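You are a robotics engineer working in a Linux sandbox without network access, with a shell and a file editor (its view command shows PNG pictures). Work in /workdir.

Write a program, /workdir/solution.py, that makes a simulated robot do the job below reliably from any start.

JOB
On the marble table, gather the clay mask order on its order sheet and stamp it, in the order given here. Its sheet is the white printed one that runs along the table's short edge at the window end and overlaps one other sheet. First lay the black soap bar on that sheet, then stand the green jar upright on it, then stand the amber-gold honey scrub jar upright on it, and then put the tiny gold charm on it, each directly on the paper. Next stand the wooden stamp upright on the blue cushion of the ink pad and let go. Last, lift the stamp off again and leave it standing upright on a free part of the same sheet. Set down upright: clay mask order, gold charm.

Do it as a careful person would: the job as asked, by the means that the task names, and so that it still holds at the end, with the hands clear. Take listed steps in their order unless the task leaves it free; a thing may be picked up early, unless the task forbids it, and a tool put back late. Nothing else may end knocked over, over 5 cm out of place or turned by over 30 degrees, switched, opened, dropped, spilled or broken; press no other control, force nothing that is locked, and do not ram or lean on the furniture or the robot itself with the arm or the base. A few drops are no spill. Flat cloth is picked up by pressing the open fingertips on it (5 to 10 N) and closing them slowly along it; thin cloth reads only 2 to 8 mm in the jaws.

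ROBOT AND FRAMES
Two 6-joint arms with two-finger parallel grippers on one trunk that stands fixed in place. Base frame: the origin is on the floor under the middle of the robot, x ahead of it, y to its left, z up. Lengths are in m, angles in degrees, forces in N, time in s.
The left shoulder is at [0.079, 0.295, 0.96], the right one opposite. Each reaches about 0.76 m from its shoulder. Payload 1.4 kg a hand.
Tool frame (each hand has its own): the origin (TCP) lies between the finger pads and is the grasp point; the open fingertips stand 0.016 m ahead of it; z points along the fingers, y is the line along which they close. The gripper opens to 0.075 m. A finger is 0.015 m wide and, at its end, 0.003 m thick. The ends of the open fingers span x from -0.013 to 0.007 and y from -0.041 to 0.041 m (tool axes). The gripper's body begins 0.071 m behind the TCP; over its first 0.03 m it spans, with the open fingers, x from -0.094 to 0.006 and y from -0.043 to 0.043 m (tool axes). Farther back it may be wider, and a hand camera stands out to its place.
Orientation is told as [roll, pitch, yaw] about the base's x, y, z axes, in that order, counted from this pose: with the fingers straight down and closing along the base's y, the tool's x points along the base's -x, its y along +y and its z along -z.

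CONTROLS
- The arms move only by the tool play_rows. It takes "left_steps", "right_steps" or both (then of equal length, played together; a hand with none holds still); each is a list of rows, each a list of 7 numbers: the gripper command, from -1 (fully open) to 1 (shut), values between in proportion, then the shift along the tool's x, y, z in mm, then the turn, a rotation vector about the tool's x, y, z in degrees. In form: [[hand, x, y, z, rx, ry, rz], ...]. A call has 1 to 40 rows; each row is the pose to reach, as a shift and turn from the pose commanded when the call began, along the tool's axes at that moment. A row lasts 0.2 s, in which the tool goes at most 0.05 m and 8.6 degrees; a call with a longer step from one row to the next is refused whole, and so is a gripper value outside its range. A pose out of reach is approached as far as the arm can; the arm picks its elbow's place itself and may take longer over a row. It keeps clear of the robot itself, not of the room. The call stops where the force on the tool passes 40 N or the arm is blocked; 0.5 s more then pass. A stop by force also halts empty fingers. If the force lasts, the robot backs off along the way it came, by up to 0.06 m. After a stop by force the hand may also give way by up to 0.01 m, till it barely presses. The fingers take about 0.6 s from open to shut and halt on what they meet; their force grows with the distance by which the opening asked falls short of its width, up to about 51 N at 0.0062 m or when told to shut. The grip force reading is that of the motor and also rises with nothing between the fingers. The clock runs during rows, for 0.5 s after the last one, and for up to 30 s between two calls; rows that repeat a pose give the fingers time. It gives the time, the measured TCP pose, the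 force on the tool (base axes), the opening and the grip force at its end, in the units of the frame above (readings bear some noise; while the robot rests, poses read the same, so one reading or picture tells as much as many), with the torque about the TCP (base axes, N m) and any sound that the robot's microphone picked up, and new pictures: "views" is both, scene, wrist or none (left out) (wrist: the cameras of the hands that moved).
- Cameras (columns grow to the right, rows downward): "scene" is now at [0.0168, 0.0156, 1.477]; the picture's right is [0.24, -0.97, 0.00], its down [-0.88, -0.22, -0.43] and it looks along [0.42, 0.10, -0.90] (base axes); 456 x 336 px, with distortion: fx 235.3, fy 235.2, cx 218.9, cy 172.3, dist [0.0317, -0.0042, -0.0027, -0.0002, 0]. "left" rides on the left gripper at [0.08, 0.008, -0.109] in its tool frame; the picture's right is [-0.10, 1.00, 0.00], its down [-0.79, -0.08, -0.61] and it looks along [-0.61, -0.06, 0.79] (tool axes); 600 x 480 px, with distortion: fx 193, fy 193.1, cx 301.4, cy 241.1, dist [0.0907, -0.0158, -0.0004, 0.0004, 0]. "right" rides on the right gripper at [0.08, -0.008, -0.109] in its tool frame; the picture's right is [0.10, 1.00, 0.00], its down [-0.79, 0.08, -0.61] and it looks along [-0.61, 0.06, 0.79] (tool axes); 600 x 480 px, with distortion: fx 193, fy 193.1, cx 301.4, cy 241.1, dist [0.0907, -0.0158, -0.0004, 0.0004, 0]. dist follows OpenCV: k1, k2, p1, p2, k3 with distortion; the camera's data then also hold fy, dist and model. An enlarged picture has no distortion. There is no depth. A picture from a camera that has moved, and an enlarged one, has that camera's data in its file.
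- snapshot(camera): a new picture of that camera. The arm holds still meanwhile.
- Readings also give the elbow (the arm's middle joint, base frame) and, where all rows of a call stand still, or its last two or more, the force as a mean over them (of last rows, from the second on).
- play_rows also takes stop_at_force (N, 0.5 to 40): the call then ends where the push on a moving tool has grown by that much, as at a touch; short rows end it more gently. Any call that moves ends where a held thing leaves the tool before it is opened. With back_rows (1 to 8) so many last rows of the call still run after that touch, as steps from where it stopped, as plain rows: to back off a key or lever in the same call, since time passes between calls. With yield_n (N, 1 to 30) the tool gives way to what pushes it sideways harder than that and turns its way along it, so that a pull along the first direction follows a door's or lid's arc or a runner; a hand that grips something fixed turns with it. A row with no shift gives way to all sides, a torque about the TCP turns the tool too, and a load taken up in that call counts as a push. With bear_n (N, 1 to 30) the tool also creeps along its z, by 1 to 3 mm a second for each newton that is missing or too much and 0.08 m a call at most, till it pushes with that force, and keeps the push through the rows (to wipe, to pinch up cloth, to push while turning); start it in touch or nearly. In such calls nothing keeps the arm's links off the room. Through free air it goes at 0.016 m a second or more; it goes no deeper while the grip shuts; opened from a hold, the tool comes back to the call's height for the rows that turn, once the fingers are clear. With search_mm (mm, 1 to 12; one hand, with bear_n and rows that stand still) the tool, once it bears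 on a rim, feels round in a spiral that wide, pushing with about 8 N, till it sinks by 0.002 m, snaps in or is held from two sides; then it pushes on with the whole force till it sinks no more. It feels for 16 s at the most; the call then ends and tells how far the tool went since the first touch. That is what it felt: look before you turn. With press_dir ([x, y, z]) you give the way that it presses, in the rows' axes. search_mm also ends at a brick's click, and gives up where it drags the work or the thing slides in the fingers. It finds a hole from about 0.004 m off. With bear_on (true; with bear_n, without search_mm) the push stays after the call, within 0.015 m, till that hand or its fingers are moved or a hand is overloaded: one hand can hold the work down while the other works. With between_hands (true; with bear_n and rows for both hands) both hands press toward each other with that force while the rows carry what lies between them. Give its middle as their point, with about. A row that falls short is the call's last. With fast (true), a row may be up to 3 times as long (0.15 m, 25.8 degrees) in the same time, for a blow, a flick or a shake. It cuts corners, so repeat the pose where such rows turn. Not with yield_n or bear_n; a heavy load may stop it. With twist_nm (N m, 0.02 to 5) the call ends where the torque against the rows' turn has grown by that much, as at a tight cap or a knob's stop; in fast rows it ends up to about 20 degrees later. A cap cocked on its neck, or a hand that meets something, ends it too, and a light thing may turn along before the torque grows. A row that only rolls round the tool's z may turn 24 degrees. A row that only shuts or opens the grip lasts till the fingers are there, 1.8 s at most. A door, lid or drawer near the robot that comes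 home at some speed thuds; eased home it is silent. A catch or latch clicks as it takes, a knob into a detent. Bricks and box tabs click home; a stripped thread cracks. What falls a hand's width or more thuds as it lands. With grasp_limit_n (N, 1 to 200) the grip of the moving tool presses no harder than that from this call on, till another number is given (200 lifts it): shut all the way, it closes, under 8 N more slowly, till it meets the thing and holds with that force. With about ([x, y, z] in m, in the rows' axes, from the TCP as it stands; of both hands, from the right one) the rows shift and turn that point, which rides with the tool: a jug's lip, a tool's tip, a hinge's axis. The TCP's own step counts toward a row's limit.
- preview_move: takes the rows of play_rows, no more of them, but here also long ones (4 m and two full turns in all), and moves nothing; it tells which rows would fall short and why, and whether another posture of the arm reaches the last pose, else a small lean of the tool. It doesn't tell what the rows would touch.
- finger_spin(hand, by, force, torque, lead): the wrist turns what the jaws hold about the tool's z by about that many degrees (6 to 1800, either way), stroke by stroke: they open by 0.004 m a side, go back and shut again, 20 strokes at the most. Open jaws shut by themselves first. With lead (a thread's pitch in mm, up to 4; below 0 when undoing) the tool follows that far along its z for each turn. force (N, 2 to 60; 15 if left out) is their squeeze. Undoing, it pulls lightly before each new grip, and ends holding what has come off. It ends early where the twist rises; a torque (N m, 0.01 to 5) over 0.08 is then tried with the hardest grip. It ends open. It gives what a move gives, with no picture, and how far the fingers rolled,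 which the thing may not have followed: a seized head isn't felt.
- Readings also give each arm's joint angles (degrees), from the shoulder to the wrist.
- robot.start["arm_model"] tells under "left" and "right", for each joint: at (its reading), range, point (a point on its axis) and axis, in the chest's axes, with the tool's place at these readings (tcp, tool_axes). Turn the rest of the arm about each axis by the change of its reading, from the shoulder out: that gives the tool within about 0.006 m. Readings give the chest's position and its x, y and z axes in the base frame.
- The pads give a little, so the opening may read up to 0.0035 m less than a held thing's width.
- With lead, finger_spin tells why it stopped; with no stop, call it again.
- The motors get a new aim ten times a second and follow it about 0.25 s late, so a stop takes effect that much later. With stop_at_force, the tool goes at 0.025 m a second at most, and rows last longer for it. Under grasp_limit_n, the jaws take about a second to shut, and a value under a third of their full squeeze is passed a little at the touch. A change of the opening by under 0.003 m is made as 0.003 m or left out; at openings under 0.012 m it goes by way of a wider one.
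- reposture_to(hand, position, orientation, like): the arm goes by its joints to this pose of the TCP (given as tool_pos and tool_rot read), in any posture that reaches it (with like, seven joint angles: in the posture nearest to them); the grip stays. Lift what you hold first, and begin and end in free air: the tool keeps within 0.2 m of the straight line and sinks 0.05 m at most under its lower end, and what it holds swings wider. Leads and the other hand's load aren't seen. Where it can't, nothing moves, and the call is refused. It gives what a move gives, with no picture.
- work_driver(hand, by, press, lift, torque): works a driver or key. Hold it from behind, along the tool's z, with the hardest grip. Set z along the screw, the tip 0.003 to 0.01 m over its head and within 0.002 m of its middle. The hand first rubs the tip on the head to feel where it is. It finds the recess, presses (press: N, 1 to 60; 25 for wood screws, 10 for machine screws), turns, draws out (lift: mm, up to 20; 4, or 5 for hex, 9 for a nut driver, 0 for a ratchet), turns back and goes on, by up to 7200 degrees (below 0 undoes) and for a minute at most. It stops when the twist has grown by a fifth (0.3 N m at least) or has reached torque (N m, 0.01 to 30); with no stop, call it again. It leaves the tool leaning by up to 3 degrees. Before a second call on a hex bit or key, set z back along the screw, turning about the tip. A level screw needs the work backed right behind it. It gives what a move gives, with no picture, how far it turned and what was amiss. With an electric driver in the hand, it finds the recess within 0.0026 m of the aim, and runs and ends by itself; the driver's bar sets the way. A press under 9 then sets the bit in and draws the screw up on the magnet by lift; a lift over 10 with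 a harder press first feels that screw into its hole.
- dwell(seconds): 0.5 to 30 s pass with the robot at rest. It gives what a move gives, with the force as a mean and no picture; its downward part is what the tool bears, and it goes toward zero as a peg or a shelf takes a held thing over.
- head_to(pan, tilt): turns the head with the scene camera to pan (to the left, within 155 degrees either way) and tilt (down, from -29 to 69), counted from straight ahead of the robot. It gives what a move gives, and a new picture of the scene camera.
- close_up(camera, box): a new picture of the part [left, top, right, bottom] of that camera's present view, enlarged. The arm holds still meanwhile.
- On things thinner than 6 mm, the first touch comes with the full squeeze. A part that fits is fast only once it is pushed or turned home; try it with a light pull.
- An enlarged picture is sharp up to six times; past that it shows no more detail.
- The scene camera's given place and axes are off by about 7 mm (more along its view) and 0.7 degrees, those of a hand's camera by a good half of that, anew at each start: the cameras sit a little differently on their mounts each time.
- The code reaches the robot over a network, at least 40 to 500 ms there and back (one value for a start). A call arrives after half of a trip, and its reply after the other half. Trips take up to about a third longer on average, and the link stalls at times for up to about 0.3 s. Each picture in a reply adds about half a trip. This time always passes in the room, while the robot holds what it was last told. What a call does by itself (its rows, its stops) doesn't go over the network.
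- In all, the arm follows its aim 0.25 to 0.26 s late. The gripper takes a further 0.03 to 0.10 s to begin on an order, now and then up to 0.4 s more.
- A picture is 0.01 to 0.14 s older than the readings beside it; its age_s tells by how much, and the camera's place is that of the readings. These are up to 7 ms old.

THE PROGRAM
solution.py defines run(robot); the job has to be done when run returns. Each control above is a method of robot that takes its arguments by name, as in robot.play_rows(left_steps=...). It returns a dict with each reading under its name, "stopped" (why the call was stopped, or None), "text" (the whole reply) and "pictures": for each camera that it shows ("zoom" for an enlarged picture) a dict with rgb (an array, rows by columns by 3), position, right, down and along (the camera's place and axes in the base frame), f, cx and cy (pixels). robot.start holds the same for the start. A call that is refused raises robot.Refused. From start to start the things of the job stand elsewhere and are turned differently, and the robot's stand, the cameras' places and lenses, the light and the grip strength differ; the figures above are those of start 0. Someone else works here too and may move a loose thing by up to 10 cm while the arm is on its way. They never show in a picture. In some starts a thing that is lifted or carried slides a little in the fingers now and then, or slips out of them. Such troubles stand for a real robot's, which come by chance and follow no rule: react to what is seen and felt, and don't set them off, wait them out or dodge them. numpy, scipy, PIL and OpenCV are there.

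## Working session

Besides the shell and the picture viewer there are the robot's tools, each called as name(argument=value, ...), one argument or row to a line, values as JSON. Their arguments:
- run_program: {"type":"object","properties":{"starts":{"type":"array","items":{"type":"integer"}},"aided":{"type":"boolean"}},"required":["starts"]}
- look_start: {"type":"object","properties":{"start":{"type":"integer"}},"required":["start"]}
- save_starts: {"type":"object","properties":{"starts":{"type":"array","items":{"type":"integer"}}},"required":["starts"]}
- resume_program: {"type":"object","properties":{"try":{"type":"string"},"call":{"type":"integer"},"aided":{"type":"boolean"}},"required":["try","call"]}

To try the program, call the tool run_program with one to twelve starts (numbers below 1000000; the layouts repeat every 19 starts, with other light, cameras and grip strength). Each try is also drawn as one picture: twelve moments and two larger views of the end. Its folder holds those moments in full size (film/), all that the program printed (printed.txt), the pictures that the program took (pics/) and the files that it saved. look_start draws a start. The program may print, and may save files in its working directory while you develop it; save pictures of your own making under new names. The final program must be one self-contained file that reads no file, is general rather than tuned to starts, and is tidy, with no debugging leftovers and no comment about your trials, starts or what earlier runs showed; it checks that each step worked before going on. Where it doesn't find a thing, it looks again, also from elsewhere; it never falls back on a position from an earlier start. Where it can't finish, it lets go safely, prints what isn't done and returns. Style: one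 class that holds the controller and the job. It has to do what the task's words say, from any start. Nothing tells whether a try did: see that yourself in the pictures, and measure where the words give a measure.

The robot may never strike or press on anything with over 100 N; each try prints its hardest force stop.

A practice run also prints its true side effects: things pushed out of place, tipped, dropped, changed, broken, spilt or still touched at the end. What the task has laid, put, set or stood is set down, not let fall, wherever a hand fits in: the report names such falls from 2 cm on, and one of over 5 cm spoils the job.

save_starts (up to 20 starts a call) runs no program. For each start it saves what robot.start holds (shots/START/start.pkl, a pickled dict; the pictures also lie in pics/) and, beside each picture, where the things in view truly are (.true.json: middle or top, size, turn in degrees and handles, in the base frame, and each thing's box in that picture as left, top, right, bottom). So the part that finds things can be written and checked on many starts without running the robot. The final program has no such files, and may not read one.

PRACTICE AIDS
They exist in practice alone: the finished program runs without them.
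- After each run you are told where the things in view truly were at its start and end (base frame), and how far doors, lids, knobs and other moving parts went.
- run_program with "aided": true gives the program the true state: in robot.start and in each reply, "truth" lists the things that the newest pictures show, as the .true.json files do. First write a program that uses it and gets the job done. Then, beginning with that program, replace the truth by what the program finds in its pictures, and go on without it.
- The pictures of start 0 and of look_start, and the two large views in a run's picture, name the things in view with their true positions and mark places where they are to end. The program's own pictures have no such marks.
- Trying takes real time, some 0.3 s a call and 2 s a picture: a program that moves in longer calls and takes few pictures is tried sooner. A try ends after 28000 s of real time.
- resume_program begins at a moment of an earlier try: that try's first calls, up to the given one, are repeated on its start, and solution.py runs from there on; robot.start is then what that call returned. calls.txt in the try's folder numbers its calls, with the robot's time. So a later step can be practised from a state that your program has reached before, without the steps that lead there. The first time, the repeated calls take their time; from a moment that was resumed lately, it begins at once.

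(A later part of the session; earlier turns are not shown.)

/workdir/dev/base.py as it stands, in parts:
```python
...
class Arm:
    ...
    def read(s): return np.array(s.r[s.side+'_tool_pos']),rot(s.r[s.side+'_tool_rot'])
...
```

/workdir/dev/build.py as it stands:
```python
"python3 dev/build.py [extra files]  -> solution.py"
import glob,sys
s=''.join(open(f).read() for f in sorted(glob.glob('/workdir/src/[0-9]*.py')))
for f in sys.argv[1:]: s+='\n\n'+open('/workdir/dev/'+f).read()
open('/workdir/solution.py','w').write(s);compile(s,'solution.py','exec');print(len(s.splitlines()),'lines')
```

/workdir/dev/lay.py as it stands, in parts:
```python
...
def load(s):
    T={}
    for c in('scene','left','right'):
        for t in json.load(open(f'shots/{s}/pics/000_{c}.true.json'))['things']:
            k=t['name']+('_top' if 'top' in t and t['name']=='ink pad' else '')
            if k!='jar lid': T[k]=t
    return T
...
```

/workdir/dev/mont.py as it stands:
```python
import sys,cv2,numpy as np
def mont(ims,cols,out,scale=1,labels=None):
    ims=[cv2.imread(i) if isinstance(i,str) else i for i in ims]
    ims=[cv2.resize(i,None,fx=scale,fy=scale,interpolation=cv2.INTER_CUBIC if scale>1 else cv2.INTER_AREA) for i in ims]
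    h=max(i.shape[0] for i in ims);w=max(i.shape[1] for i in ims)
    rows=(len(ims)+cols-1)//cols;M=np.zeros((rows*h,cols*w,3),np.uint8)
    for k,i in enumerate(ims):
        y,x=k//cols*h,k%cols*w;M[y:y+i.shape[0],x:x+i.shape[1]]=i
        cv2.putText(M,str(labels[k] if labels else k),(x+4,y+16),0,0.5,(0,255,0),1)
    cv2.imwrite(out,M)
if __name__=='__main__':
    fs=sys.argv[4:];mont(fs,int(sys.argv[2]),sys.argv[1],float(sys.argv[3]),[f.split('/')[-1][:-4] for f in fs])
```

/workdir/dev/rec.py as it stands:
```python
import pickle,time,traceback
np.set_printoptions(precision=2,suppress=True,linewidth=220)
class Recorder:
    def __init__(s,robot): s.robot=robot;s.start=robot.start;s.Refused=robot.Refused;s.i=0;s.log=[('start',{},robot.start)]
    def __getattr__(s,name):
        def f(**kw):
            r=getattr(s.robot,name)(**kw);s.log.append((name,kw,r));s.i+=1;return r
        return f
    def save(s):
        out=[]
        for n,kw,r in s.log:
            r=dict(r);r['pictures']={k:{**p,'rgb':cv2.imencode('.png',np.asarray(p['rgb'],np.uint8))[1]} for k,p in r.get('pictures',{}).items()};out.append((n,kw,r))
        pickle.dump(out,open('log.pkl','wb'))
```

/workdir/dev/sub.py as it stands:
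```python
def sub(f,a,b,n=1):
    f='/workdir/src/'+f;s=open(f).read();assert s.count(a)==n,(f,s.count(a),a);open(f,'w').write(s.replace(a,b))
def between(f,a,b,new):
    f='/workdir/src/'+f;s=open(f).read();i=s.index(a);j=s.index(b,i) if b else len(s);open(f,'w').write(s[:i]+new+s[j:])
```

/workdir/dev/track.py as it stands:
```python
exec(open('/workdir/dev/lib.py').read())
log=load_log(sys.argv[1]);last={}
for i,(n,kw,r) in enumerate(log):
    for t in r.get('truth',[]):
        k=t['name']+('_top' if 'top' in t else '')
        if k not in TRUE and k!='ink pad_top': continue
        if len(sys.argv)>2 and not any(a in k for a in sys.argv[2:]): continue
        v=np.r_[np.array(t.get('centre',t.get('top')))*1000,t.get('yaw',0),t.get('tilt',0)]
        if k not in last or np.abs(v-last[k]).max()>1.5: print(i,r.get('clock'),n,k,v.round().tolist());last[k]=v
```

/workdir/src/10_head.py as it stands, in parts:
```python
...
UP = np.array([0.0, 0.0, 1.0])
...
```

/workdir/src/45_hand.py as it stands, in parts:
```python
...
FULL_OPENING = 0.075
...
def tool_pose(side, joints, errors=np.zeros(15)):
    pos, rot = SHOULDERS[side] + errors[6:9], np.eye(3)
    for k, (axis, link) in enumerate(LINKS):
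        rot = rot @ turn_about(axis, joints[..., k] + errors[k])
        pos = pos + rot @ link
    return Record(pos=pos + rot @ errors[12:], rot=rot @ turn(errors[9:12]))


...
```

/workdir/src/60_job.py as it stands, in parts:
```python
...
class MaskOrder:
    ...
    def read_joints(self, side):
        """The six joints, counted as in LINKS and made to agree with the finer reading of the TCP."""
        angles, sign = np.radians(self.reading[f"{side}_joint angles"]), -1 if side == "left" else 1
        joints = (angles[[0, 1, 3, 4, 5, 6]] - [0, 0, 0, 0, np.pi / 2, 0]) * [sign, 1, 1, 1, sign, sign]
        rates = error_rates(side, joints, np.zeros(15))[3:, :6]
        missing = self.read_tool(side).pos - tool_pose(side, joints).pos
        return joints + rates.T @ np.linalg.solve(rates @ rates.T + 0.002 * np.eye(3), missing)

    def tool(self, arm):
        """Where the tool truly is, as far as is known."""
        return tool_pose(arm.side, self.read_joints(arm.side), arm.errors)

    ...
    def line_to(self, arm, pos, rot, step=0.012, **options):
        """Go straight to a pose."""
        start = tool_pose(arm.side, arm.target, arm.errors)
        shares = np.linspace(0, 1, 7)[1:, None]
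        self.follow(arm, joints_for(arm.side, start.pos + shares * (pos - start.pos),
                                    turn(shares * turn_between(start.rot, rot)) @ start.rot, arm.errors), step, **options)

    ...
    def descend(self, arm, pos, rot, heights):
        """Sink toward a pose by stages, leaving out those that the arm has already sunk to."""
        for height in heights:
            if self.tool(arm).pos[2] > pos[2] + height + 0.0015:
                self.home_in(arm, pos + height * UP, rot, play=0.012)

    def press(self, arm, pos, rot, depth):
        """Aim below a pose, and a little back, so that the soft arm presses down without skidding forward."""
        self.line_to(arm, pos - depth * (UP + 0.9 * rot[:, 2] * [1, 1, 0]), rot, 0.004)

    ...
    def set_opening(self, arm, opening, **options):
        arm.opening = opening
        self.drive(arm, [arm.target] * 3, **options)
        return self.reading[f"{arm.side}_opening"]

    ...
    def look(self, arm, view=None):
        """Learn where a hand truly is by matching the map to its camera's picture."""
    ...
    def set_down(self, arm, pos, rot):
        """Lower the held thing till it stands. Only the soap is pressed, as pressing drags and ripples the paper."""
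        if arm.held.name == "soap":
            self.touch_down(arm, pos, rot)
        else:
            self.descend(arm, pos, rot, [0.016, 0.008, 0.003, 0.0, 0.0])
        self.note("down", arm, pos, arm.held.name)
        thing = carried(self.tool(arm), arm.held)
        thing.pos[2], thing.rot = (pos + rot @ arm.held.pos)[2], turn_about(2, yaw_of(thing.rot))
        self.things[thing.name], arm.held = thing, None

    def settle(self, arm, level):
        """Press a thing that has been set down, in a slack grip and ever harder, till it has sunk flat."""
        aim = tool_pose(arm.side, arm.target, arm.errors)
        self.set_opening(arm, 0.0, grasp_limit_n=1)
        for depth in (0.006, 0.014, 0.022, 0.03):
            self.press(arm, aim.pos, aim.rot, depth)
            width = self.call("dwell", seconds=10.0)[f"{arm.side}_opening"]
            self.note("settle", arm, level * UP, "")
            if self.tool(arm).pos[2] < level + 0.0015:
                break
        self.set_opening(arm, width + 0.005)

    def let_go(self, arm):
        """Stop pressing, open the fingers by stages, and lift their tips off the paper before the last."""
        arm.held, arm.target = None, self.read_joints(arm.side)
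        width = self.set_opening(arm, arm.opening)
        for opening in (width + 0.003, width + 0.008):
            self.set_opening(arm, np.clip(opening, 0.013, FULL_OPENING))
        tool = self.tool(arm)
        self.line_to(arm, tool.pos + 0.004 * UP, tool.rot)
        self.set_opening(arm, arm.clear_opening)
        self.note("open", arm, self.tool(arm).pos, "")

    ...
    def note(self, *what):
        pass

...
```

run_program(
  starts=[210,213,218],
  aided=true,
)

```text
start 210: the program ran to its end; ended at 169 s after 117 calls; force stops 0; side effects: none; picture: runs/071_start210/film.png
truly, at the start (base frame, m): soap bar middle [0.74, -0.298, 0.772], turned -162.0 degrees; clay mask order sheet middle [0.634, 0.021, 0.76], its own corners [[0.607, 0.201, 0.76], [0.455, 0.055, 0.76], [0.662, -0.159, 0.76], [0.813, -0.013, 0.76]], 100% lying open; clay mask jar middle [0.53, -0.092, 0.784], turned -135.0 degrees; scrub jar middle [0.467, -0.028, 0.786], turned -135.0 degrees; rubber stamp middle [0.494, 0.235, 0.798], turned 134.0 degrees; ink pad top [0.351, 0.147, 0.774], turned -87.0 degrees; ink pad middle [0.387, 0.148, 0.768], turned -87.0 degrees; jar lid middle [0.467, -0.028, 0.809], turned -135.0 degrees; jar lid middle [0.527, 0.336, 0.807], turned -120.0 degrees; cream jar middle [0.527, 0.336, 0.785], turned -120.0 degrees; jar lid middle [0.53, -0.092, 0.805], turned -135.0 degrees
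truly, at the end (base frame, m): soap bar middle [0.74, -0.298, 0.772], turned -162.0 degrees; clay mask order sheet middle [0.63, 0.02, 0.76], its own corners [[0.61, 0.201, 0.76], [0.453, 0.062, 0.76], [0.649, -0.161, 0.76], [0.806, -0.022, 0.76]], 100% lying open; clay mask jar middle [0.53, -0.092, 0.784], turned -135.0 degrees; scrub jar middle [0.467, -0.028, 0.786], turned -135.0 degrees; small gold charm middle [0.65, -0.12, 0.77], turned 138.0 degrees; rubber stamp middle [0.494, 0.235, 0.798], turned 134.0 degrees; ink pad top [0.351, 0.147, 0.774], turned -87.0 degrees; jar lid middle [0.53, -0.092, 0.805], turned -135.0 degrees; jar lid middle [0.467, -0.028, 0.809], turned -135.0 degrees; bath salts order sheet middle [0.785, 0.09, 0.76], its own corners [[0.751, -0.089, 0.76], [0.965, 0.117, 0.76], [0.819, 0.268, 0.76], [0.605, 0.062, 0.76]], 100% lying open; packed mailer middle [0.926, -0.196, 0.782], turned -135.0 degrees; ink pad middle [0.387, 0.148, 0.768], turned -87.0 degrees; jar lid middle [0.527, 0.336, 0.807], turned -120.0 degrees; cream jar middle [0.527, 0.336, 0.785], turned -120.0 degrees
tilt 42.0
2 the charm is not where it was
2:1>-1 6:-3>-2
(-1,) 0z-1:1
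(2.5,) 4z0:0
(4.5,) 0z0:1

start 213: the program ran to its end; ended at 102 s after 70 calls; force stops 0; side effects: order is still touched; picture: runs/071_start213/film.png
truly, at the start (base frame, m): soap bar middle [0.656, -0.261, 0.772], turned 16.0 degrees; clay mask order sheet middle [0.599, -0.014, 0.76], its own corners [[0.571, 0.165, 0.76], [0.42, 0.02, 0.76], [0.626, -0.194, 0.76], [0.777, -0.048, 0.76]], 100% lying open; clay mask jar middle [0.495, -0.127, 0.784], turned -135.0 degrees; scrub jar middle [0.431, -0.064, 0.786], turned -135.0 degrees; small gold charm middle [0.591, -0.211, 0.769], turned 27.0 degrees; rubber stamp middle [0.44, 0.136, 0.798], turned 131.0 degrees; ink pad top [0.286, 0.147, 0.774], turned -149.0 degrees; ink pad middle [0.304, 0.116, 0.768], turned -149.0 degrees; jar lid middle [0.431, -0.064, 0.809], turned -135.0 degrees; jar lid middle [0.491, 0.301, 0.807], turned -120.0 degrees; cream jar middle [0.491, 0.301, 0.785], turned -120.0 degrees; jar lid middle [0.495, -0.127, 0.805], turned -135.0 degrees
truly, at the end (base frame, m): soap bar middle [0.656, -0.261, 0.772], turned 16.0 degrees; clay mask order sheet middle [0.602, -0.016, 0.76], its own corners [[0.571, 0.163, 0.76], [0.423, 0.014, 0.76], [0.633, -0.196, 0.76], [0.781, -0.047, 0.76]], 100% lying open; clay mask jar middle [0.495, -0.127, 0.784], turned -135.0 degrees; scrub jar middle [0.431, -0.064, 0.786], turned -135.0 degrees; small gold charm middle [0.597, -0.077, 0.77], turned 29.0 degrees; rubber stamp middle [0.44, 0.136, 0.798], turned 131.0 degrees; ink pad top [0.286, 0.147, 0.774], turned -149.0 degrees; jar lid middle [0.495, -0.127, 0.805], turned -135.0 degrees; jar lid middle [0.431, -0.064, 0.809], turned -135.0 degrees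; bath salts order sheet middle [0.75, 0.054, 0.76], its own corners [[0.716, -0.124, 0.76], [0.93, 0.082, 0.76], [0.784, 0.233, 0.76], [0.57, 0.027, 0.76]], 100% lying open; packed mailer middle [0.891, -0.231, 0.782], turned -135.0 degrees; ink pad middle [0.304, 0.116, 0.768], turned -149.0 degrees; jar lid middle [0.491, 0.301, 0.807], turned -120.0 degrees; placemat middle [0.727, 0.293, 0.762], its own corners [[0.643, 0.516, 0.762], [0.579, 0.289, 0.762], [0.655, 0.067, 0.763], [0.852, 0.288, 0.762]], 100% lying open; cream jar middle [0.491, 0.301, 0.785], turned -120.0 degrees
tilt 24.0
0 the charm is not where it was

(-1,) 0z1:0

start 218: the program ran to its end; ended at 139 s after 74 calls; force stops 0; side effects: order is still touched; picture: runs/071_start218/film.png
truly, at the start (base frame, m): soap bar middle [0.656, -0.205, 0.772], turned 170.0 degrees; clay mask order sheet middle [0.563, 0.092, 0.76], its own corners [[0.536, 0.271, 0.76], [0.385, 0.126, 0.76], [0.591, -0.088, 0.76], [0.742, 0.058, 0.76]], 100% lying open; clay mask jar middle [0.46, -0.021, 0.784], turned -135.0 degrees; scrub jar middle [0.396, 0.042, 0.786], turned -135.0 degrees; small gold charm middle [0.555, -0.09, 0.769], turned 61.0 degrees; rubber stamp middle [0.367, 0.306, 0.798], turned 80.0 degrees; ink pad top [0.319, 0.156, 0.774], turned 57.0 degrees; ink pad middle [0.289, 0.176, 0.768], turned 57.0 degrees; jar lid middle [0.396, 0.042, 0.809], turned -135.0 degrees; jar lid middle [0.456, 0.407, 0.807], turned -120.0 degrees; cream jar middle [0.456, 0.407, 0.785], turned -120.0 degrees; jar lid middle [0.46, -0.021, 0.805], turned -135.0 degrees; placemat middle [0.692, 0.399, 0.762], its own corners [[0.608, 0.622, 0.762], [0.544, 0.395, 0.762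], [0.62, 0.173, 0.763], [0.817, 0.394, 0.762]], 100% lying open; bath salts order sheet middle [0.715, 0.16, 0.76], its own corners [[0.68, -0.018, 0.76], [0.894, 0.188, 0.76], [0.749, 0.339, 0.76], [0.535, 0.133, 0.76]], 100% lying open
truly, at the end (base frame, m): soap bar middle [0.656, -0.205, 0.772], turned 170.0 degrees; clay mask order sheet middle [0.563, 0.086, 0.76], its own corners [[0.531, 0.266, 0.76], [0.384, 0.116, 0.76], [0.595, -0.093, 0.76], [0.743, 0.057, 0.76]], 100% lying open; clay mask jar middle [0.46, -0.021, 0.784], turned -135.0 degrees; scrub jar middle [0.396, 0.042, 0.786], turned -135.0 degrees; small gold charm middle [0.598, -0.032, 0.77], turned 64.0 degrees; rubber stamp middle [0.367, 0.306, 0.798], turned 80.0 degrees; ink pad top [0.319, 0.156, 0.774], turned 57.0 degrees; jar lid middle [0.46, -0.021, 0.805], turned -135.0 degrees; jar lid middle [0.396, 0.042, 0.809], turned -135.0 degrees; bath salts order sheet middle [0.715, 0.16, 0.76], its own corners [[0.681, -0.018, 0.76], [0.894, 0.188, 0.76], [0.749, 0.339, 0.76], [0.535, 0.133, 0.76]], 100% lying open; packed mailer middle [0.855, -0.125, 0.782], turned -135.0 degrees; jar lid middle [0.456, 0.407, 0.807], turned -120.0 degrees; cream jar middle [0.456, 0.407, 0.785], turned -120.0 degrees; ink pad middle [0.289, 0.176, 0.768], turned 57.0 degrees; packed mailer middle [1.004, 0.125, 0.803], turned -135.0 degrees; placemat middle [0.692, 0.399, 0.762], its own corners [[0.608, 0.622, 0.762], [0.544, 0.395, 0.762], [0.62, 0.173, 0.763], [0.817, 0.394, 0.762]], 100% lying open
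tilt 35.0
0 the charm is not where it was

(-1,) -0z0:0
```

```bash
cd /workdir; python3 - <<'E'
exec(open('/workdir/dev/lib.py').read())
np.set_printoptions(precision=1)
for run,rng in (('060_start212',range(182,194)),):
    log=pickle.load(open(f'runs/{run}/log.pkl','rb'))
    for i in rng:
        n,kw,r=log[i]
        if n!='play_rows': print(i,n);continue
        s='left' if 'left_steps' in kw else 'right';T={t['name']:t for t in r['truth']}
        print(i,len(kw[s+'_steps']),np.round(kw[s+'_steps'][-1],1),np.array(r[s+'_tool_pos'])*1000,r[s+'_force'],T['rubber stamp']['centre'],T['rubber stamp']['tilt'],T.get('clay mask order sheet',{}).get('own_corners',[[0]]*2)[1])
E
tail -8 runs/060_start212/notes.txt | cut -c1-150
```

```text
182 snapshot
183 5 [ 1.  13.9 -7.2 23.4  0.6 -0.3  0.9] [517.2 133.9 830.5] [0.9, -0.3, 0.2] [0.519, 0.137, 0.81] 1 [0.455, 0.125, 0.76]
184 3 [ 1.  -6.3  0.6  2.9  0.3 -1.   0.4] [520.9 133.1 829.7] [-5.9, 1.7, -0.4] [0.522, 0.135, 0.81] 1 [0.455, 0.125, 0.76]
185 3 [ 1.   4.7  0.2  7.7 -0.1  0.3 -0.2] [525.1 132.3 824.8] [-2.6, 0.7, 0.6] [0.527, 0.134, 0.805] 1 [0.455, 0.125, 0.76]
186 3 [ 1.   5.1 -0.6  3.3 -0.   0.7 -0.1] [521.9 132.  819.4] [0.8, -0.6, 1.8] [0.524, 0.135, 0.799] 1 [0.453, 0.12, 0.76]
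187 3 [ 1.  -0.3 -0.8  0.6  0.1 -0.2  0.1] [522.4 132.  819.4] [-1.1, 0.3, 1.9] [0.524, 0.135, 0.799] 1 [0.449, 0.112, 0.76]
188 3 [ 0.2  0.  -0.   0.   0.   0.  -0. ] [522.6 131.8 819. ] [1.4, -0.4, 1.5] [0.525, 0.135, 0.799] 1 [0.449, 0.111, 0.76]
189 3 [ 0.1 -0.   0.  -0.  -0.  -0.   0. ] [521.  132.  818.1] [-5.0, 2.5, 0.2] [0.525, 0.136, 0.799] 0 [0.449, 0.111, 0.76]
190 3 [  0.1 -11.8   0.1 -16.1  -0.3  -1.5   0.1] [520.1 131.9 821.6] [0.8, 0.4, -2.2] [0.525, 0.136, 0.799] 0 [0.449, 0.111, 0.76]
191 3 [-0.5  0.  -0.   0.   0.   0.  -0. ] [520.5 131.4 823.3] [2.3, -0.2, -2.1] [0.525, 0.136, 0.799] 0 [0.449, 0.111, 0.76]
192 8 [ -0.5 -23.   -1.2 -63.   -0.1   0.2  -0.1] [520.8 130.8 891.3] [3.0, -0.7, -2.5] [0.525, 0.136, 0.799] 0 [0.449, 0.111, 0.76]
193 25 [  -0.5  347.3  235.6 -252.   -13.2   19.4  -65.5] [ 221.8  501.2 1001.1] [3.7, 2.8, 1.9] [0.525, 0.136, 0.799] 0 [0.449, 0.111, 0.76]
[174]  look 0.82 [-0.1  0.  -0.1] [-0.1 -0.6  0.3] table 0.7/96 order 0.9/22 other 0.1/23 place 0.9/89 ink p 0.8/313 green 0.8/19 amber 0.7/52 cream 0
[178]  look 0.81 [-0.1 -0.1 -0.2] [-0.4 -1.   0.7] table 0.7/90 order 0.8/9 other 0.0/11 place 0.9/69 ink p 0.8/284 green 0.6/7 amber 0.4/29 cream 0.9
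[178]   at stamp [-1.1 -0.6  1.7] F [-0.8, 0.0, 2.0] w 0.0547 0.1
[179]   grip stamp [-1.5  0.6 -1. ] F [-0.3, -0.5, 0.3] w 0.0274 22.1
[182]  look 0.86 [0.1 0.2 0.2] [ 0.3  1.9 -0.7] table 0.7/111 order 1.0/139 other 0.9/18 place 1.0/126 ink p 0.9/41 green 0.5/24 amber 0.6/71 soap 0.9
[186]   down stamp [ 0.2 -0.9 -0.5] F [0.8, -0.6, 1.8] w 0.0274 22.4
[191]   open  [0. 0. 0.] F [2.3, -0.2, -2.1] w 0.0554 0.0
[198] MAP ink p(385,229 1.17 0.8) green(614,48 1.20 0.9) amber(596,177 1.02 0.8) cream(541,404 1.19 1.0) soap(675,-14 1.10 1.0) stamp(538,133 1.08 0.8
```

```bash
cd /workdir; grep -h "sh[0-9][0-9]" runs/05*/printed.txt | grep '^s' | cut -c1-150; echo; grep -h '^s>' runs/05*/printed.txt | sed 's/.* sh\([0-9]*\).*/\1/' | tr '\n' ' '; echo; for r in runs/060_*; do grep -h -e "settle" -e "down soap" $r/notes.txt | sed 's/.*\(down\|settle\) [a-z]* *\[\([^]]*\)\].*/\1 \2/' | awk '{printf "%s %s; ",$1,$NF}'; echo; done
```

```text
s>o r t50 d[4.6] z18 T7 s[-0.5] z14 T4 => T0 mv1 sh13 [0. 8.]
s>o l t37 d[17.0] z13 T2 s[-0.4] z12 T0 => T0 mv1 sh119 [-0. -8.]
s>o l t20 d[1.3] z16 T7 s[-0.7] z15 T7 => T0 mv2 sh12 [6. 0.]

5 3 5 2 2 7 13 6 5 119 7 12 4 9 7 3 1 1 
down 0.7; settle -0.4; 
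down -0.3; settle -1.3; 
down 0.6; settle -0.1; 
down 4.2; settle 1.; 
down 0.4; settle -1.; 
down 0.9; settle 0.4; 
down 1.4; settle -0.3; 
down 0.2; settle -0.1; 
down 1.1; settle 0.1; 
down -0.5; settle -5.2; 
down 0.1; settle -1.3; 
down 4.9; settle 2.6; settle 1.3; 
```

```bash
cd /workdir; python3 - <<'E'
exec(open('dev/sub.py').read())
f='60_job.py'
sub(f,'''        """Lower the held thing till it stands. Only the soap is pressed, as pressing drags and ripples the paper."""''',
'''        """Lower the held thing till it all but touches. Only the soap is pressed, as paper creeps and springs back."""''')
sub(f,"self.descend(arm, pos, rot, [0.016, 0.008, 0.003, 0.0, 0.0])","self.descend(arm, pos, rot, [0.016, 0.008, 0.004, 0.0018, 0.0018])")
between(f,"    def settle(self","        tool = self.tool(arm)\n        self.line_to(arm, tool.pos + 0.004",'''    def settle(self, arm, level):
        """Press a thing that has been set down, in a slack grip and ever harder, till it lies flat or the sheet creeps."""
        aim = tool_pose(arm.side, arm.target, arm.errors)
        self.set_opening(arm, 0.0, grasp_limit_n=1)
        for depth, beat in itertools.product((0.006, 0.014, 0.022, 0.03), range(5)):
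            self.press(arm, aim.pos, aim.rot, depth)
            fit = self.look(arm)
            self.note("settle", arm, level * UP, f"{fit.support['order sheet']:.2f}/{fit.points['order sheet']}")
            if fit.support["order sheet"] < 0.6 or (beat == 4 and self.tool(arm).pos[2] < level + 0.0015):
                break
        self.set_opening(arm, self.reading[f"{arm.side}_opening"] + 0.005)

    def let_go(self, arm):
        """Stop pressing, open the fingers by stages, and lift their tips off the paper before the last."""
        arm.held, arm.target, width = None, self.read_joints(arm.side), self.reading[f"{arm.side}_opening"]
        for opening in (width + 0.003, width + 0.008):
            self.set_opening(arm, np.clip(opening, 0.013, FULL_OPENING))
''')
E
grep -n "itertools" src/*.py; python3 dev/build.py rec.py dbg.py
```

```text
src/10_head.py:7:import itertools
src/60_job.py:442:        for depth, beat in itertools.product((0.006, 0.014, 0.022, 0.03), range(5)):
1514 lines
```

run_program(
  starts=[222,223,224,225,226,227,228,229,230,231],
  aided=true,
)

```text
start 222: the program ran to its end; ended at 369 s after 207 calls; force stops 0; side effects: none; picture: runs/072_start222/film.png
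truly, at the start (base frame, m): soap bar middle [0.638, -0.256, 0.772], turned -93.0 degrees; clay mask order sheet middle [0.563, 0.021, 0.76], its own corners [[0.536, 0.201, 0.76], [0.385, 0.055, 0.76], [0.591, -0.159, 0.76], [0.742, -0.013, 0.76]], 100% lying open; clay mask jar middle [0.46, -0.092, 0.784], turned -135.0 degrees; scrub jar middle [0.396, -0.028, 0.786], turned -135.0 degrees; small gold charm middle [0.542, -0.151, 0.769], turned 60.0 degrees; rubber stamp middle [0.432, 0.158, 0.798], turned -120.0 degrees; ink pad top [0.32, 0.086, 0.774], turned 50.0 degrees; ink pad middle [0.292, 0.109, 0.768], turned 50.0 degrees; jar lid middle [0.396, -0.028, 0.809], turned -135.0 degrees; jar lid middle [0.456, 0.336, 0.807], turned -120.0 degrees; jar lid middle [0.46, -0.092, 0.805], turned -135.0 degrees; cream jar middle [0.456, 0.336, 0.785], turned -120.0 degrees
truly, at the end (base frame, m): soap bar middle [0.586, -0.069, 0.772], turned -132.0 degrees; clay mask order sheet middle [0.562, 0.021, 0.76], its own corners [[0.537, 0.201, 0.76], [0.384, 0.056, 0.76], [0.588, -0.159, 0.76], [0.741, -0.015, 0.76]], 100% lying open; clay mask jar middle [0.528, -0.013, 0.785], turned -131.0 degrees; scrub jar middle [0.523, 0.116, 0.787], turned -125.0 degrees; small gold charm middle [0.427, 0.06, 0.77], turned 48.0 degrees; rubber stamp middle [0.471, 0.049, 0.799], turned -112.0 degrees; ink pad top [0.32, 0.086, 0.774], turned 50.0 degrees; jar lid middle [0.456, 0.336, 0.807], turned -120.0 degrees; cream jar middle [0.456, 0.336, 0.785], turned -120.0 degrees

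start 223: the program ran to its end; ended at 437 s after 190 calls; force stops 0; side effects: soap bar tipped; soap bar was dropped, not set down; soap bar was let fall 5 cm into its place; picture: runs/072_start223/film.png
truly, at the start (base frame, m): soap bar middle [0.69, -0.313, 0.772], turned 134.0 degrees; clay mask order sheet middle [0.599, -0.014, 0.76], its own corners [[0.571, 0.165, 0.76], [0.42, 0.02, 0.76], [0.626, -0.194, 0.76], [0.777, -0.048, 0.76]], 100% lying open; clay mask jar middle [0.495, -0.127, 0.784], turned -135.0 degrees; scrub jar middle [0.431, -0.064, 0.786], turned -135.0 degrees; rubber stamp middle [0.416, 0.25, 0.798], turned 125.0 degrees; ink pad top [0.244, 0.153, 0.774], turned -105.0 degrees; ink pad middle [0.279, 0.144, 0.768], turned -105.0 degrees; jar lid middle [0.431, -0.064, 0.809], turned -135.0 degrees; jar lid middle [0.491, 0.301, 0.807], turned -120.0 degrees; cream jar middle [0.491, 0.301, 0.785], turned -120.0 degrees; jar lid middle [0.495, -0.127, 0.805], turned -135.0 degrees
truly, at the end (base frame, m): soap bar middle [0.618, -0.076, 0.788], turned -36.0 degrees; clay mask order sheet middle [0.599, -0.012, 0.76], its own corners [[0.569, 0.168, 0.76], [0.42, 0.02, 0.76], [0.629, -0.191, 0.76], [0.778, -0.043, 0.76]], 100% lying open; clay mask jar middle [0.495, -0.127, 0.784], turned -135.0 degrees; scrub jar middle [0.431, -0.064, 0.786], turned -135.0 degrees; rubber stamp middle [0.416, 0.25, 0.798], turned 125.0 degrees; ink pad top [0.244, 0.153, 0.774], turned -105.0 degrees; jar lid middle [0.491, 0.301, 0.807], turned -120.0 degrees; cream jar middle [0.491, 0.301, 0.785], turned -120.0 degrees; ink pad middle [0.279, 0.144, 0.768], turned -105.0 degrees
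Setback: the soap is not where it was.
Setback: the soap is not where it was.
Setback: the soap is not where it was.
Setback: the soap is not where it was.
Setback: the soap is not where it was.
Not done: the soap onto the order sheet.
Not done: the green jar onto the order sheet.
Not done: the amber jar onto the order sheet.
Not done: the charm onto the order sheet.
Not done: the stamp onto the ink pad.
Not done: the stamp onto the order sheet.

start 224: the program ran to its end; ended at 412 s after 254 calls; force stops 0; side effects: none; picture: runs/072_start224/film.png
truly, at the start (base frame, m): soap bar middle [0.692, -0.232, 0.772], turned -114.0 degrees; clay mask order sheet middle [0.634, 0.021, 0.76], its own corners [[0.607, 0.201, 0.76], [0.455, 0.055, 0.76], [0.662, -0.159, 0.76], [0.813, -0.013, 0.76]], 100% lying open; clay mask jar middle [0.53, -0.092, 0.784], turned -135.0 degrees; scrub jar middle [0.467, -0.028, 0.786], turned -135.0 degrees; rubber stamp middle [0.448, 0.248, 0.798], turned -1.0 degrees; ink pad top [0.343, 0.102, 0.774], turned -9.0 degrees; ink pad middle [0.349, 0.138, 0.768], turned -9.0 degrees; jar lid middle [0.467, -0.028, 0.809], turned -135.0 degrees; jar lid middle [0.527, 0.336, 0.807], turned -120.0 degrees; cream jar middle [0.527, 0.336, 0.785], turned -120.0 degrees; jar lid middle [0.53, -0.092, 0.805], turned -135.0 degrees
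truly, at the end (base frame, m): soap bar middle [0.666, -0.078, 0.772], turned -132.0 degrees; clay mask order sheet middle [0.633, 0.025, 0.76], its own corners [[0.611, 0.206, 0.76], [0.455, 0.065, 0.76], [0.655, -0.155, 0.76], [0.81, -0.014, 0.76]], 100% lying open; clay mask jar middle [0.606, -0.015, 0.785], turned -148.0 degrees; scrub jar middle [0.594, 0.123, 0.787], turned -110.0 degrees; small gold charm middle [0.53, 0.028, 0.77], turned 100.0 degrees; rubber stamp middle [0.531, 0.066, 0.799], turned 0.0 degrees; ink pad top [0.343, 0.102, 0.774], turned -9.0 degrees; jar lid middle [0.527, 0.336, 0.807], turned -120.0 degrees; cream jar middle [0.527, 0.336, 0.785], turned -120.0 degrees
Setback: the charm is not where it was.

start 225: the program ran to its end; ended at 575 s after 247 calls; force stops 0; side effects: none; picture: runs/072_start225/film.png
truly, at the start (base frame, m): soap bar middle [0.66, -0.23, 0.772], turned -27.0 degrees; clay mask order sheet middle [0.599, 0.056, 0.76], its own corners [[0.571, 0.236, 0.76], [0.42, 0.09, 0.76], [0.626, -0.123, 0.76], [0.777, 0.022, 0.76]], 100% lying open; clay mask jar middle [0.495, -0.057, 0.784], turned -135.0 degrees; scrub jar middle [0.431, 0.007, 0.786], turned -135.0 degrees; rubber stamp middle [0.438, 0.148, 0.798], turned -132.0 degrees; ink pad top [0.343, 0.278, 0.774], turned -177.0 degrees; ink pad middle [0.345, 0.242, 0.768], turned -177.0 degrees; jar lid middle [0.431, 0.007, 0.809], turned -135.0 degrees; jar lid middle [0.491, 0.371, 0.807], turned -120.0 degrees; cream jar middle [0.491, 0.371, 0.785], turned -120.0 degrees; jar lid middle [0.495, -0.057, 0.805], turned -135.0 degrees; placemat middle [0.727, 0.364, 0.762], its own corners [[0.643, 0.586, 0.762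], [0.579, 0.36, 0.762], [0.655, 0.137, 0.763], [0.852, 0.358, 0.762]], 100% lying open
truly, at the end (base frame, m): soap bar middle [0.725, -0.252, 0.772], turned -29.0 degrees; clay mask order sheet middle [0.599, 0.056, 0.76], its own corners [[0.571, 0.236, 0.76], [0.42, 0.09, 0.76], [0.626, -0.123, 0.76], [0.777, 0.022, 0.76]], 100% lying open; clay mask jar middle [0.495, -0.057, 0.784], turned -135.0 degrees; scrub jar middle [0.431, 0.007, 0.786], turned -135.0 degrees; rubber stamp middle [0.438, 0.148, 0.798], turned -132.0 degrees; ink pad top [0.343, 0.278, 0.774], turned -177.0 degrees; ink pad middle [0.345, 0.242, 0.768], turned -177.0 degrees; jar lid middle [0.491, 0.371, 0.807], turned -120.0 degrees; cream jar middle [0.491, 0.371, 0.785], turned -120.0 degrees
Setback: the soap is not where it was.
Setback: the soap is not where it was.
Setback: the soap is not where it was.
Setback: the soap is not where it was.
Setback: the soap is not where it was.
Setback: the soap is not where it was.
Not done: the soap onto the order sheet.
Not done: the green jar onto the order sheet.
Not done: the amber jar onto the order sheet.
Not done: the charm onto the order sheet.
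Not done: the stamp onto the ink pad.
Not done: the stamp onto the order sheet.

start 226: the program ran to its end; ended at 380 s after 206 calls; force stops 0; side effects: none; picture: runs/072_start226/film.png
truly, at the start (base frame, m): soap bar middle [0.671, -0.217, 0.772], turned 64.0 degrees; clay mask order sheet middle [0.563, 0.092, 0.76], its own corners [[0.536, 0.272, 0.76], [0.385, 0.126, 0.76], [0.591, -0.088, 0.76], [0.742, 0.058, 0.76]], 100% lying open; clay mask jar middle [0.46, -0.021, 0.784], turned -135.0 degrees; scrub jar middle [0.396, 0.043, 0.786], turned -135.0 degrees; small gold charm middle [0.525, -0.097, 0.769], turned 46.0 degrees; rubber stamp middle [0.403, 0.303, 0.798], turned -22.0 degrees; ink pad top [0.283, 0.21, 0.774], turned -46.0 degrees; jar lid middle [0.396, 0.043, 0.809], turned -135.0 degrees; ink pad middle [0.309, 0.235, 0.768], turned -46.0 degrees; jar lid middle [0.46, -0.021, 0.805], turned -135.0 degrees; jar lid middle [0.456, 0.407, 0.807], turned -120.0 degrees; cream jar middle [0.456, 0.407, 0.785], turned -120.0 degrees
truly, at the end (base frame, m): soap bar middle [0.591, -0.002, 0.772], turned 45.0 degrees; clay mask order sheet middle [0.564, 0.091, 0.76], its own corners [[0.534, 0.27, 0.76], [0.385, 0.123, 0.76], [0.594, -0.088, 0.76], [0.743, 0.059, 0.76]], 100% lying open; clay mask jar middle [0.532, 0.057, 0.785], turned -130.0 degrees; scrub jar middle [0.519, 0.186, 0.787], turned -118.0 degrees; small gold charm middle [0.428, 0.126, 0.77], turned 60.0 degrees; rubber stamp middle [0.479, 0.122, 0.799], turned -60.0 degrees; ink pad top [0.282, 0.211, 0.774], turned -46.0 degrees; jar lid middle [0.456, 0.407, 0.807], turned -120.0 degrees; cream jar middle [0.456, 0.407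, 0.785], turned -120.0 degrees; ink pad middle [0.308, 0.236, 0.768], turned -46.0 degrees

start 227: the program ran to its end; ended at 360 s after 204 calls; force stops 0; side effects: none; picture: runs/072_start227/film.png
truly, at the start (base frame, m): soap bar middle [0.528, -0.204, 0.772], turned -104.0 degrees; clay mask order sheet middle [0.663, 0.016, 0.76], its own corners [[0.771, 0.163, 0.76], [0.561, 0.167, 0.76], [0.555, -0.13, 0.76], [0.765, -0.134, 0.76]], 100% lying open; clay mask jar middle [0.51, 0.01, 0.784], turned 180.0 degrees; scrub jar middle [0.51, 0.1, 0.786], turned 180.0 degrees; small gold charm middle [0.546, -0.103, 0.769], turned -133.0 degrees; rubber stamp middle [0.661, 0.315, 0.798], turned 21.0 degrees; ink pad top [0.5, 0.292, 0.774], turned -89.0 degrees; jar lid middle [0.51, 0.1, 0.809], turned 180.0 degrees; ink pad middle [0.536, 0.293, 0.768], turned -89.0 degrees; jar lid middle [0.51, 0.01, 0.805], turned 180.0 degrees
truly, at the end (base frame, m): soap bar middle [0.612, -0.054, 0.772], turned -115.0 degrees; clay mask order sheet middle [0.663, 0.016, 0.76], its own corners [[0.771, 0.163, 0.76], [0.561, 0.166, 0.76], [0.556, -0.131, 0.76], [0.766, -0.134, 0.76]], 100% lying open; clay mask jar middle [0.687, 0.116, 0.785], turned -135.0 degrees; scrub jar middle [0.607, 0.125, 0.787], turned -177.0 degrees; small gold charm middle [0.592, 0.039, 0.77], turned -127.0 degrees; rubber stamp middle [0.628, 0.041, 0.799], turned 89.0 degrees; ink pad top [0.5, 0.292, 0.774], turned -89.0 degrees; ink pad middle [0.536, 0.292, 0.768], turned -89.0 degrees

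start 228: the program ran to its end; ended at 418 s after 215 calls; force stops 0; side effects: none; picture: runs/072_start228/film.png
truly, at the start (base frame, m): soap bar middle [0.608, -0.16, 0.772], turned -173.0 degrees; clay mask order sheet middle [0.563, 0.092, 0.76], its own corners [[0.536, 0.272, 0.76], [0.385, 0.126, 0.76], [0.591, -0.088, 0.76], [0.742, 0.058, 0.76]], 100% lying open; clay mask jar middle [0.46, -0.021, 0.784], turned -135.0 degrees; scrub jar middle [0.396, 0.043, 0.786], turned -135.0 degrees; small gold charm middle [0.663, -0.045, 0.769], turned -175.0 degrees; rubber stamp middle [0.45, 0.252, 0.798], turned -35.0 degrees; ink pad top [0.347, 0.137, 0.774], turned 53.0 degrees; ink pad middle [0.318, 0.158, 0.768], turned 53.0 degrees; jar lid middle [0.46, -0.021, 0.805], turned -135.0 degrees; jar lid middle [0.396, 0.043, 0.809], turned -135.0 degrees; jar lid middle [0.456, 0.407, 0.807], turned -120.0 degrees; cream jar middle [0.456, 0.407, 0.785], turned -120.0 degrees
truly, at the end (base frame, m): soap bar middle [0.588, -0.002, 0.772], turned -135.0 degrees; clay mask order sheet middle [0.56, 0.088, 0.76], its own corners [[0.528, 0.267, 0.76], [0.381, 0.118, 0.76], [0.592, -0.091, 0.76], [0.74, 0.059, 0.76]], 100% lying open; clay mask jar middle [0.525, 0.055, 0.785], turned -131.0 degrees; scrub jar middle [0.525, 0.19, 0.787], turned -122.0 degrees; small gold charm middle [0.459, 0.157, 0.77], turned -164.0 degrees; rubber stamp middle [0.472, 0.106, 0.799], turned -137.0 degrees; ink pad top [0.347, 0.136, 0.774], turned 53.0 degrees; jar lid middle [0.456, 0.407, 0.807], turned -120.0 degrees; cream jar middle [0.456, 0.407, 0.785], turned -120.0 degrees; ink pad middle [0.318, 0.158, 0.768], turned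 53.0 degrees

start 229: the program ran to its end; ended at 369 s after 209 calls; force stops 0; side effects: none; picture: runs/072_start229/film.png
truly, at the start (base frame, m): soap bar middle [0.74, -0.298, 0.772], turned -162.0 degrees; clay mask order sheet middle [0.634, 0.021, 0.76], its own corners [[0.607, 0.201, 0.76], [0.455, 0.055, 0.76], [0.662, -0.159, 0.76], [0.813, -0.013, 0.76]], 100% lying open; clay mask jar middle [0.53, -0.092, 0.784], turned -135.0 degrees; scrub jar middle [0.467, -0.028, 0.786], turned -135.0 degrees; rubber stamp middle [0.494, 0.236, 0.798], turned 134.0 degrees; ink pad top [0.351, 0.147, 0.774], turned -87.0 degrees; ink pad middle [0.387, 0.149, 0.768], turned -87.0 degrees; jar lid middle [0.467, -0.028, 0.809], turned -135.0 degrees; jar lid middle [0.527, 0.336, 0.807], turned -120.0 degrees; cream jar middle [0.527, 0.336, 0.785], turned -120.0 degrees; jar lid middle [0.53, -0.092, 0.805], turned -135.0 degrees
truly, at the end (base frame, m): soap bar middle [0.66, -0.071, 0.772], turned -137.0 degrees; clay mask order sheet middle [0.634, 0.022, 0.76], its own corners [[0.607, 0.202, 0.76], [0.455, 0.056, 0.76], [0.66, -0.158, 0.76], [0.812, -0.013, 0.76]], 100% lying open; clay mask jar middle [0.601, -0.01, 0.785], turned -145.0 degrees; scrub jar middle [0.604, 0.123, 0.787], turned -117.0 degrees; small gold charm middle [0.497, 0.059, 0.77], turned 162.0 degrees; rubber stamp middle [0.538, 0.049, 0.799], turned 91.0 degrees; ink pad top [0.351, 0.147, 0.774], turned -87.0 degrees; jar lid middle [0.527, 0.336, 0.807], turned -120.0 degrees; cream jar middle [0.527, 0.336, 0.785], turned -120.0 degrees; ink pad middle [0.387, 0.149, 0.768], turned -87.0 degrees

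start 230: the program ran to its end; ended at 452 s after 270 calls; force stops 0; side effects: none; picture: runs/072_start230/film.png
truly, at the start (base frame, m): soap bar middle [0.664, -0.206, 0.772], turned -65.0 degrees; clay mask order sheet middle [0.599, 0.056, 0.76], its own corners [[0.571, 0.236, 0.76], [0.42, 0.09, 0.76], [0.626, -0.123, 0.76], [0.777, 0.022, 0.76]], 100% lying open; clay mask jar middle [0.495, -0.057, 0.784], turned -135.0 degrees; scrub jar middle [0.431, 0.007, 0.786], turned -135.0 degrees; small gold charm middle [0.573, -0.12, 0.769], turned 159.0 degrees; rubber stamp middle [0.467, 0.273, 0.798], turned -117.0 degrees; ink pad top [0.335, 0.133, 0.774], turned -139.0 degrees; ink pad middle [0.359, 0.106, 0.768], turned -139.0 degrees; jar lid middle [0.431, 0.007, 0.809], turned -135.0 degrees; jar lid middle [0.495, -0.057, 0.805], turned -135.0 degrees; jar lid middle [0.491, 0.371, 0.807], turned -120.0 degrees; cream jar middle [0.491, 0.371, 0.785], turned -120.0 degrees
truly, at the end (base frame, m): soap bar middle [0.624, -0.037, 0.772], turned -30.0 degrees; clay mask order sheet middle [0.598, 0.053, 0.76], its own corners [[0.573, 0.234, 0.76], [0.42, 0.089, 0.76], [0.624, -0.127, 0.76], [0.777, 0.018, 0.76]], 100% lying open; clay mask jar middle [0.555, 0.013, 0.785], turned -126.0 degrees; scrub jar middle [0.579, 0.165, 0.787], turned -119.0 degrees; small gold charm middle [0.488, 0.066, 0.77], turned -177.0 degrees; rubber stamp middle [0.515, 0.127, 0.799], turned -146.0 degrees; ink pad top [0.336, 0.133, 0.774], turned -139.0 degrees; jar lid middle [0.491, 0.371, 0.807], turned -120.0 degrees; cream jar middle [0.491, 0.371, 0.785], turned -120.0 degrees
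Setback: the charm is not where it was.
Setback: the charm is not where it was.

start 231: the program ran to its end; ended at 440 s after 252 calls; force stops 0; side effects: soap bar tipped; picture: runs/072_start231/film.png
truly, at the start (base frame, m): soap bar middle [0.72, -0.178, 0.772], turned 8.0 degrees; clay mask order sheet middle [0.634, 0.092, 0.76], its own corners [[0.607, 0.272, 0.76], [0.455, 0.126, 0.76], [0.662, -0.088, 0.76], [0.813, 0.058, 0.76]], 100% lying open; clay mask jar middle [0.53, -0.021, 0.784], turned -135.0 degrees; scrub jar middle [0.467, 0.043, 0.786], turned -135.0 degrees; small gold charm middle [0.629, -0.113, 0.769], turned -108.0 degrees; rubber stamp middle [0.449, 0.303, 0.798], turned 62.0 degrees; ink pad top [0.371, 0.23, 0.774], turned -145.0 degrees; ink pad middle [0.392, 0.201, 0.768], turned -145.0 degrees; jar lid middle [0.467, 0.043, 0.809], turned -135.0 degrees; jar lid middle [0.527, 0.407, 0.807], turned -120.0 degrees; cream jar middle [0.527, 0.407, 0.785], turned -120.0 degrees; jar lid middle [0.53, -0.021, 0.805], turned -135.0 degrees
truly, at the end (base frame, m): soap bar middle [0.55, 0.12, 0.772], turned 17.0 degrees; clay mask order sheet middle [0.632, 0.093, 0.76], its own corners [[0.606, 0.273, 0.76], [0.454, 0.128, 0.76], [0.659, -0.087, 0.76], [0.811, 0.058, 0.76]], 100% lying open; clay mask jar middle [0.603, 0.197, 0.785], turned -111.0 degrees; scrub jar middle [0.66, -0.01, 0.787], turned -150.0 degrees; small gold charm middle [0.587, 0.017, 0.77], turned -98.0 degrees; rubber stamp middle [0.599, 0.057, 0.799], turned 11.0 degrees; ink pad top [0.371, 0.23, 0.774], turned -145.0 degrees; jar lid middle [0.527, 0.407, 0.807], turned -120.0 degrees; cream jar middle [0.527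, 0.407, 0.785], turned -120.0 degrees; ink pad middle [0.392, 0.201, 0.768], turned -145.0 degrees
```

```bash
cd /workdir; for r in 072_start223 072_start231; do echo == $r; python3 dev/track.py $r soap | head -24 | cut -c1-90; awk '/PLAN soap/{p=1} p' runs/$r/notes.txt | grep -v look | head -22 | cut -c1-100; done
```

```text
== 072_start223
0 0.0 start soap bar [690.0, -313.0, 772.0, 134.0, 0.0]
36 72.3 play_rows soap bar [688.0, -315.0, 772.0, 135.0, 0.0]
37 74.3 play_rows soap bar [682.0, -316.0, 826.0, 135.0, 1.0]
38 75.7 play_rows soap bar [685.0, -312.0, 833.0, 136.0, 1.0]
39 80.2 play_rows soap bar [569.0, -54.0, 843.0, 140.0, 0.0]
41 83.2 play_rows soap bar [567.0, -48.0, 796.0, 140.0, 2.0]
42 84.5 play_rows soap bar [563.0, -52.0, 773.0, 139.0, 1.0]
44 87.7 play_rows soap bar [566.0, -51.0, 773.0, 139.0, 2.0]
54 96.6 play_rows soap bar [564.0, -50.0, 774.0, 139.0, 1.0]
56 98.3 play_rows soap bar [618.0, -76.0, 788.0, -36.0, 90.0]
[28] PLAN soap right cost 3.7 tilt 49 to [565.09 -38.77]
[35]   at soap [-6.  -0.4 -0.1] F [-9.4, -1.3, 1.6] w 0.075 0.1
[36]   grip soap [-6.2 -2.9 -3.7] F [-0.4, -0.2, 0.6] w 0.0554 25.8
[44]   touch 0.007 [ 0.3 -1.1 -2.7] F [-0.4, -0.6, 4.3] w 0.0554 25.5
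[44]   down soap [ 0.3 -1.1 -2.7] F [-0.4, -0.6, 4.3] w 0.0554 25.5
[47]   settle 0.72/54 [556.4 -35.3  -2.2] F [-3.3, -3.9, 6.4] w 0.0557 5.0
[49]   settle 0.67/52 [556.2 -35.5  -2. ] F [4.6, 4.3, 2.0] w 0.0557 5.0
[51]   settle 0.71/51 [556.2 -35.4  -2.1] F [4.7, 3.0, 2.1] w 0.0557 4.9
[53]   settle 0.90/50 [555.5 -34.7  -2. ] F [-2.7, -4.0, 2.1] w 0.0557 4.6
[55]   settle 0.96/53 [555.2 -34.4  -2. ] F [-3.2, -3.0, 1.8] w 0.0557 5.1
[60]   open  [0. 0. 0.] F [0.7, 0.2, -0.6] w 0.0747 0.1
[67] MAP ink p(243,157 1.07 0.9) green(498,-120 1.21 0.9) amber(433,-57 1.22 0.8) cream(487,308 1.21
[69]  search ('soap', array([569.41, -35.35, 760.3 ]), 0.83)
[71]  search ('soap', array([570.66, -35.35, 760.3 ]), 0.84)
[73]  search ('soap', array([602.58, -82.26, 760.  ]), 0.64)
[75]  search ('soap', array([570.66, -35.35, 760.3 ]), 0.8)
[77]  search ('soap', array([568.16, -35.35, 760.3 ]), 0.83)
[80]  search ('soap', array([532.81, 263.82, 760.  ]), 0.53)
[82]  search None
[85]  search ('soap', array([570.66, -35.35, 760.3 ]), 0.8)
[87]  search ('soap', array([647.81, -55.59, 760.  ]), 0.76)
[90]  search ('soap', array([603.32,  99.82, 760.  ]), 0.55)
== 072_start231
0 0.0 start soap bar [720.0, -178.0, 772.0, 8.0, 0.0]
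37 75.1 play_rows soap bar [719.0, -175.0, 772.0, 9.0, 0.0]
38 76.5 play_rows soap bar [716.0, -176.0, 791.0, 9.0, 1.0]
39 79.9 play_rows soap bar [657.0, -6.0, 797.0, 37.0, 1.0]
41 81.7 play_rows soap bar [654.0, -2.0, 788.0, 37.0, 0.0]
42 83.0 play_rows soap bar [652.0, -2.0, 776.0, 37.0, 0.0]
43 84.4 play_rows soap bar [654.0, 0.0, 772.0, 36.0, 0.0]
44 86.0 play_rows soap bar [656.0, 1.0, 773.0, 37.0, 2.0]
45 87.8 play_rows soap bar [655.0, 1.0, 772.0, 37.0, 0.0]
56 98.0 play_rows soap bar [691.0, 50.0, 772.0, 45.0, 180.0]
81 160.8 play_rows soap bar [691.0, 51.0, 774.0, 45.0, 177.0]
82 163.0 play_rows soap bar [689.0, 50.0, 847.0, 45.0, 177.0]
83 166.1 play_rows soap bar [558.0, 111.0, 839.0, 18.0, 176.0]
85 168.9 play_rows soap bar [555.0, 116.0, 790.0, 18.0, 177.0]
86 170.1 play_rows soap bar [556.0, 118.0, 789.0, 18.0, 177.0]
87 171.6 play_rows soap bar [555.0, 118.0, 781.0, 18.0, 177.0]
88 173.2 play_rows soap bar [552.0, 117.0, 774.0, 18.0, 177.0]
90 176.3 play_rows soap bar [551.0, 118.0, 774.0, 16.0, 177.0]
98 183.6 play_rows soap bar [550.0, 120.0, 774.0, 17.0, 177.0]
100 185.6 play_rows soap bar [550.0, 120.0, 772.0, 17.0, 180.0]
[28] PLAN soap right cost 3.6 tilt 48 to [656.16  -2.7 ]
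[36]   at soap [0.3 1.6 0.7] F [-1.0, 0.4, 1.8] w 0.0749 0.1
[37]   grip soap [ 0.7  1.6 -2. ] F [2.1, 0.1, 2.0] w 0.055 20.9
[44]   touch 0.007 [ 0.5  0.7 -0.7] F [6.8, 4.9, -1.8] w 0.055 20.5
[44]   down soap [ 0.5  0.7 -0.7] F [6.8, 4.9, -1.8] w 0.055 20.5
[47]   settle 0.95/135 [651.8  -2.1  -0.9] F [6.8, 3.2, -1.0] w 0.055 5.3
[49]   settle 0.92/136 [652.1  -2.   -1.1] F [7.5, 3.7, -0.9] w 0.055 5.1
[51]   settle 0.91/137 [651.8  -2.1  -1.2] F [7.7, 2.7, -1.3] w 0.055 5.0
[53]   settle 0.91/137 [651.9  -2.1  -1.2] F [7.4, 3.4, -1.3] w 0.055 4.2
[55]   settle 0.92/133 [651.7  -2.3  -1.1] F [7.5, 3.7, -0.9] w 0.055 4.7
[60]   open  [0. 0. 0.] F [2.1, 1.7, -2.2] w 0.0749 0.0
[67] MAP ink p(370,230 1.19 0.8) green(529,-22 1.20 0.9) amber(466,42 1.20 0.8) cream(525,406 1.19 1
[69]  search ('soap', array([651.96,  -6.75, 760.3 ]), 0.68)
[72]  search ('soap', array([685.33,  57.23, 760.  ]), 0.8)
[73] PLAN soap right cost 20.3 tilt 52 to [555.72 116.62]
[80]   at soap [-3.9 -2.1 -2.7] F [-6.8, -3.6, 2.0] w 0.0749 0.0
[81]   grip soap [-4.3  1.4 -4. ] F [-3.3, -1.3, 0.1] w 0.057 20.8
[88]   touch 0.007 [-3.6  0.8 -2.2] F [5.3, 4.1, -3.1] w 0.057 20.9
[88]   down soap [-3.6  0.8 -2.2] F [5.3, 4.1, -3.1] w 0.057 20.9
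[91]   settle 0.93/55 [518.9 107.8  -0.9] F [3.5, 4.4, -2.0] w 0.057 5.7
[93]   settle 0.79/58 [518.7 108.2  -1.2] F [-4.8, -6.0, 0.9] w 0.057 5.0
[95]   settle 0.78/54 [518.9 108.7  -2.3] F [-4.2, -5.8, 1.8] w 0.057 5.0
```

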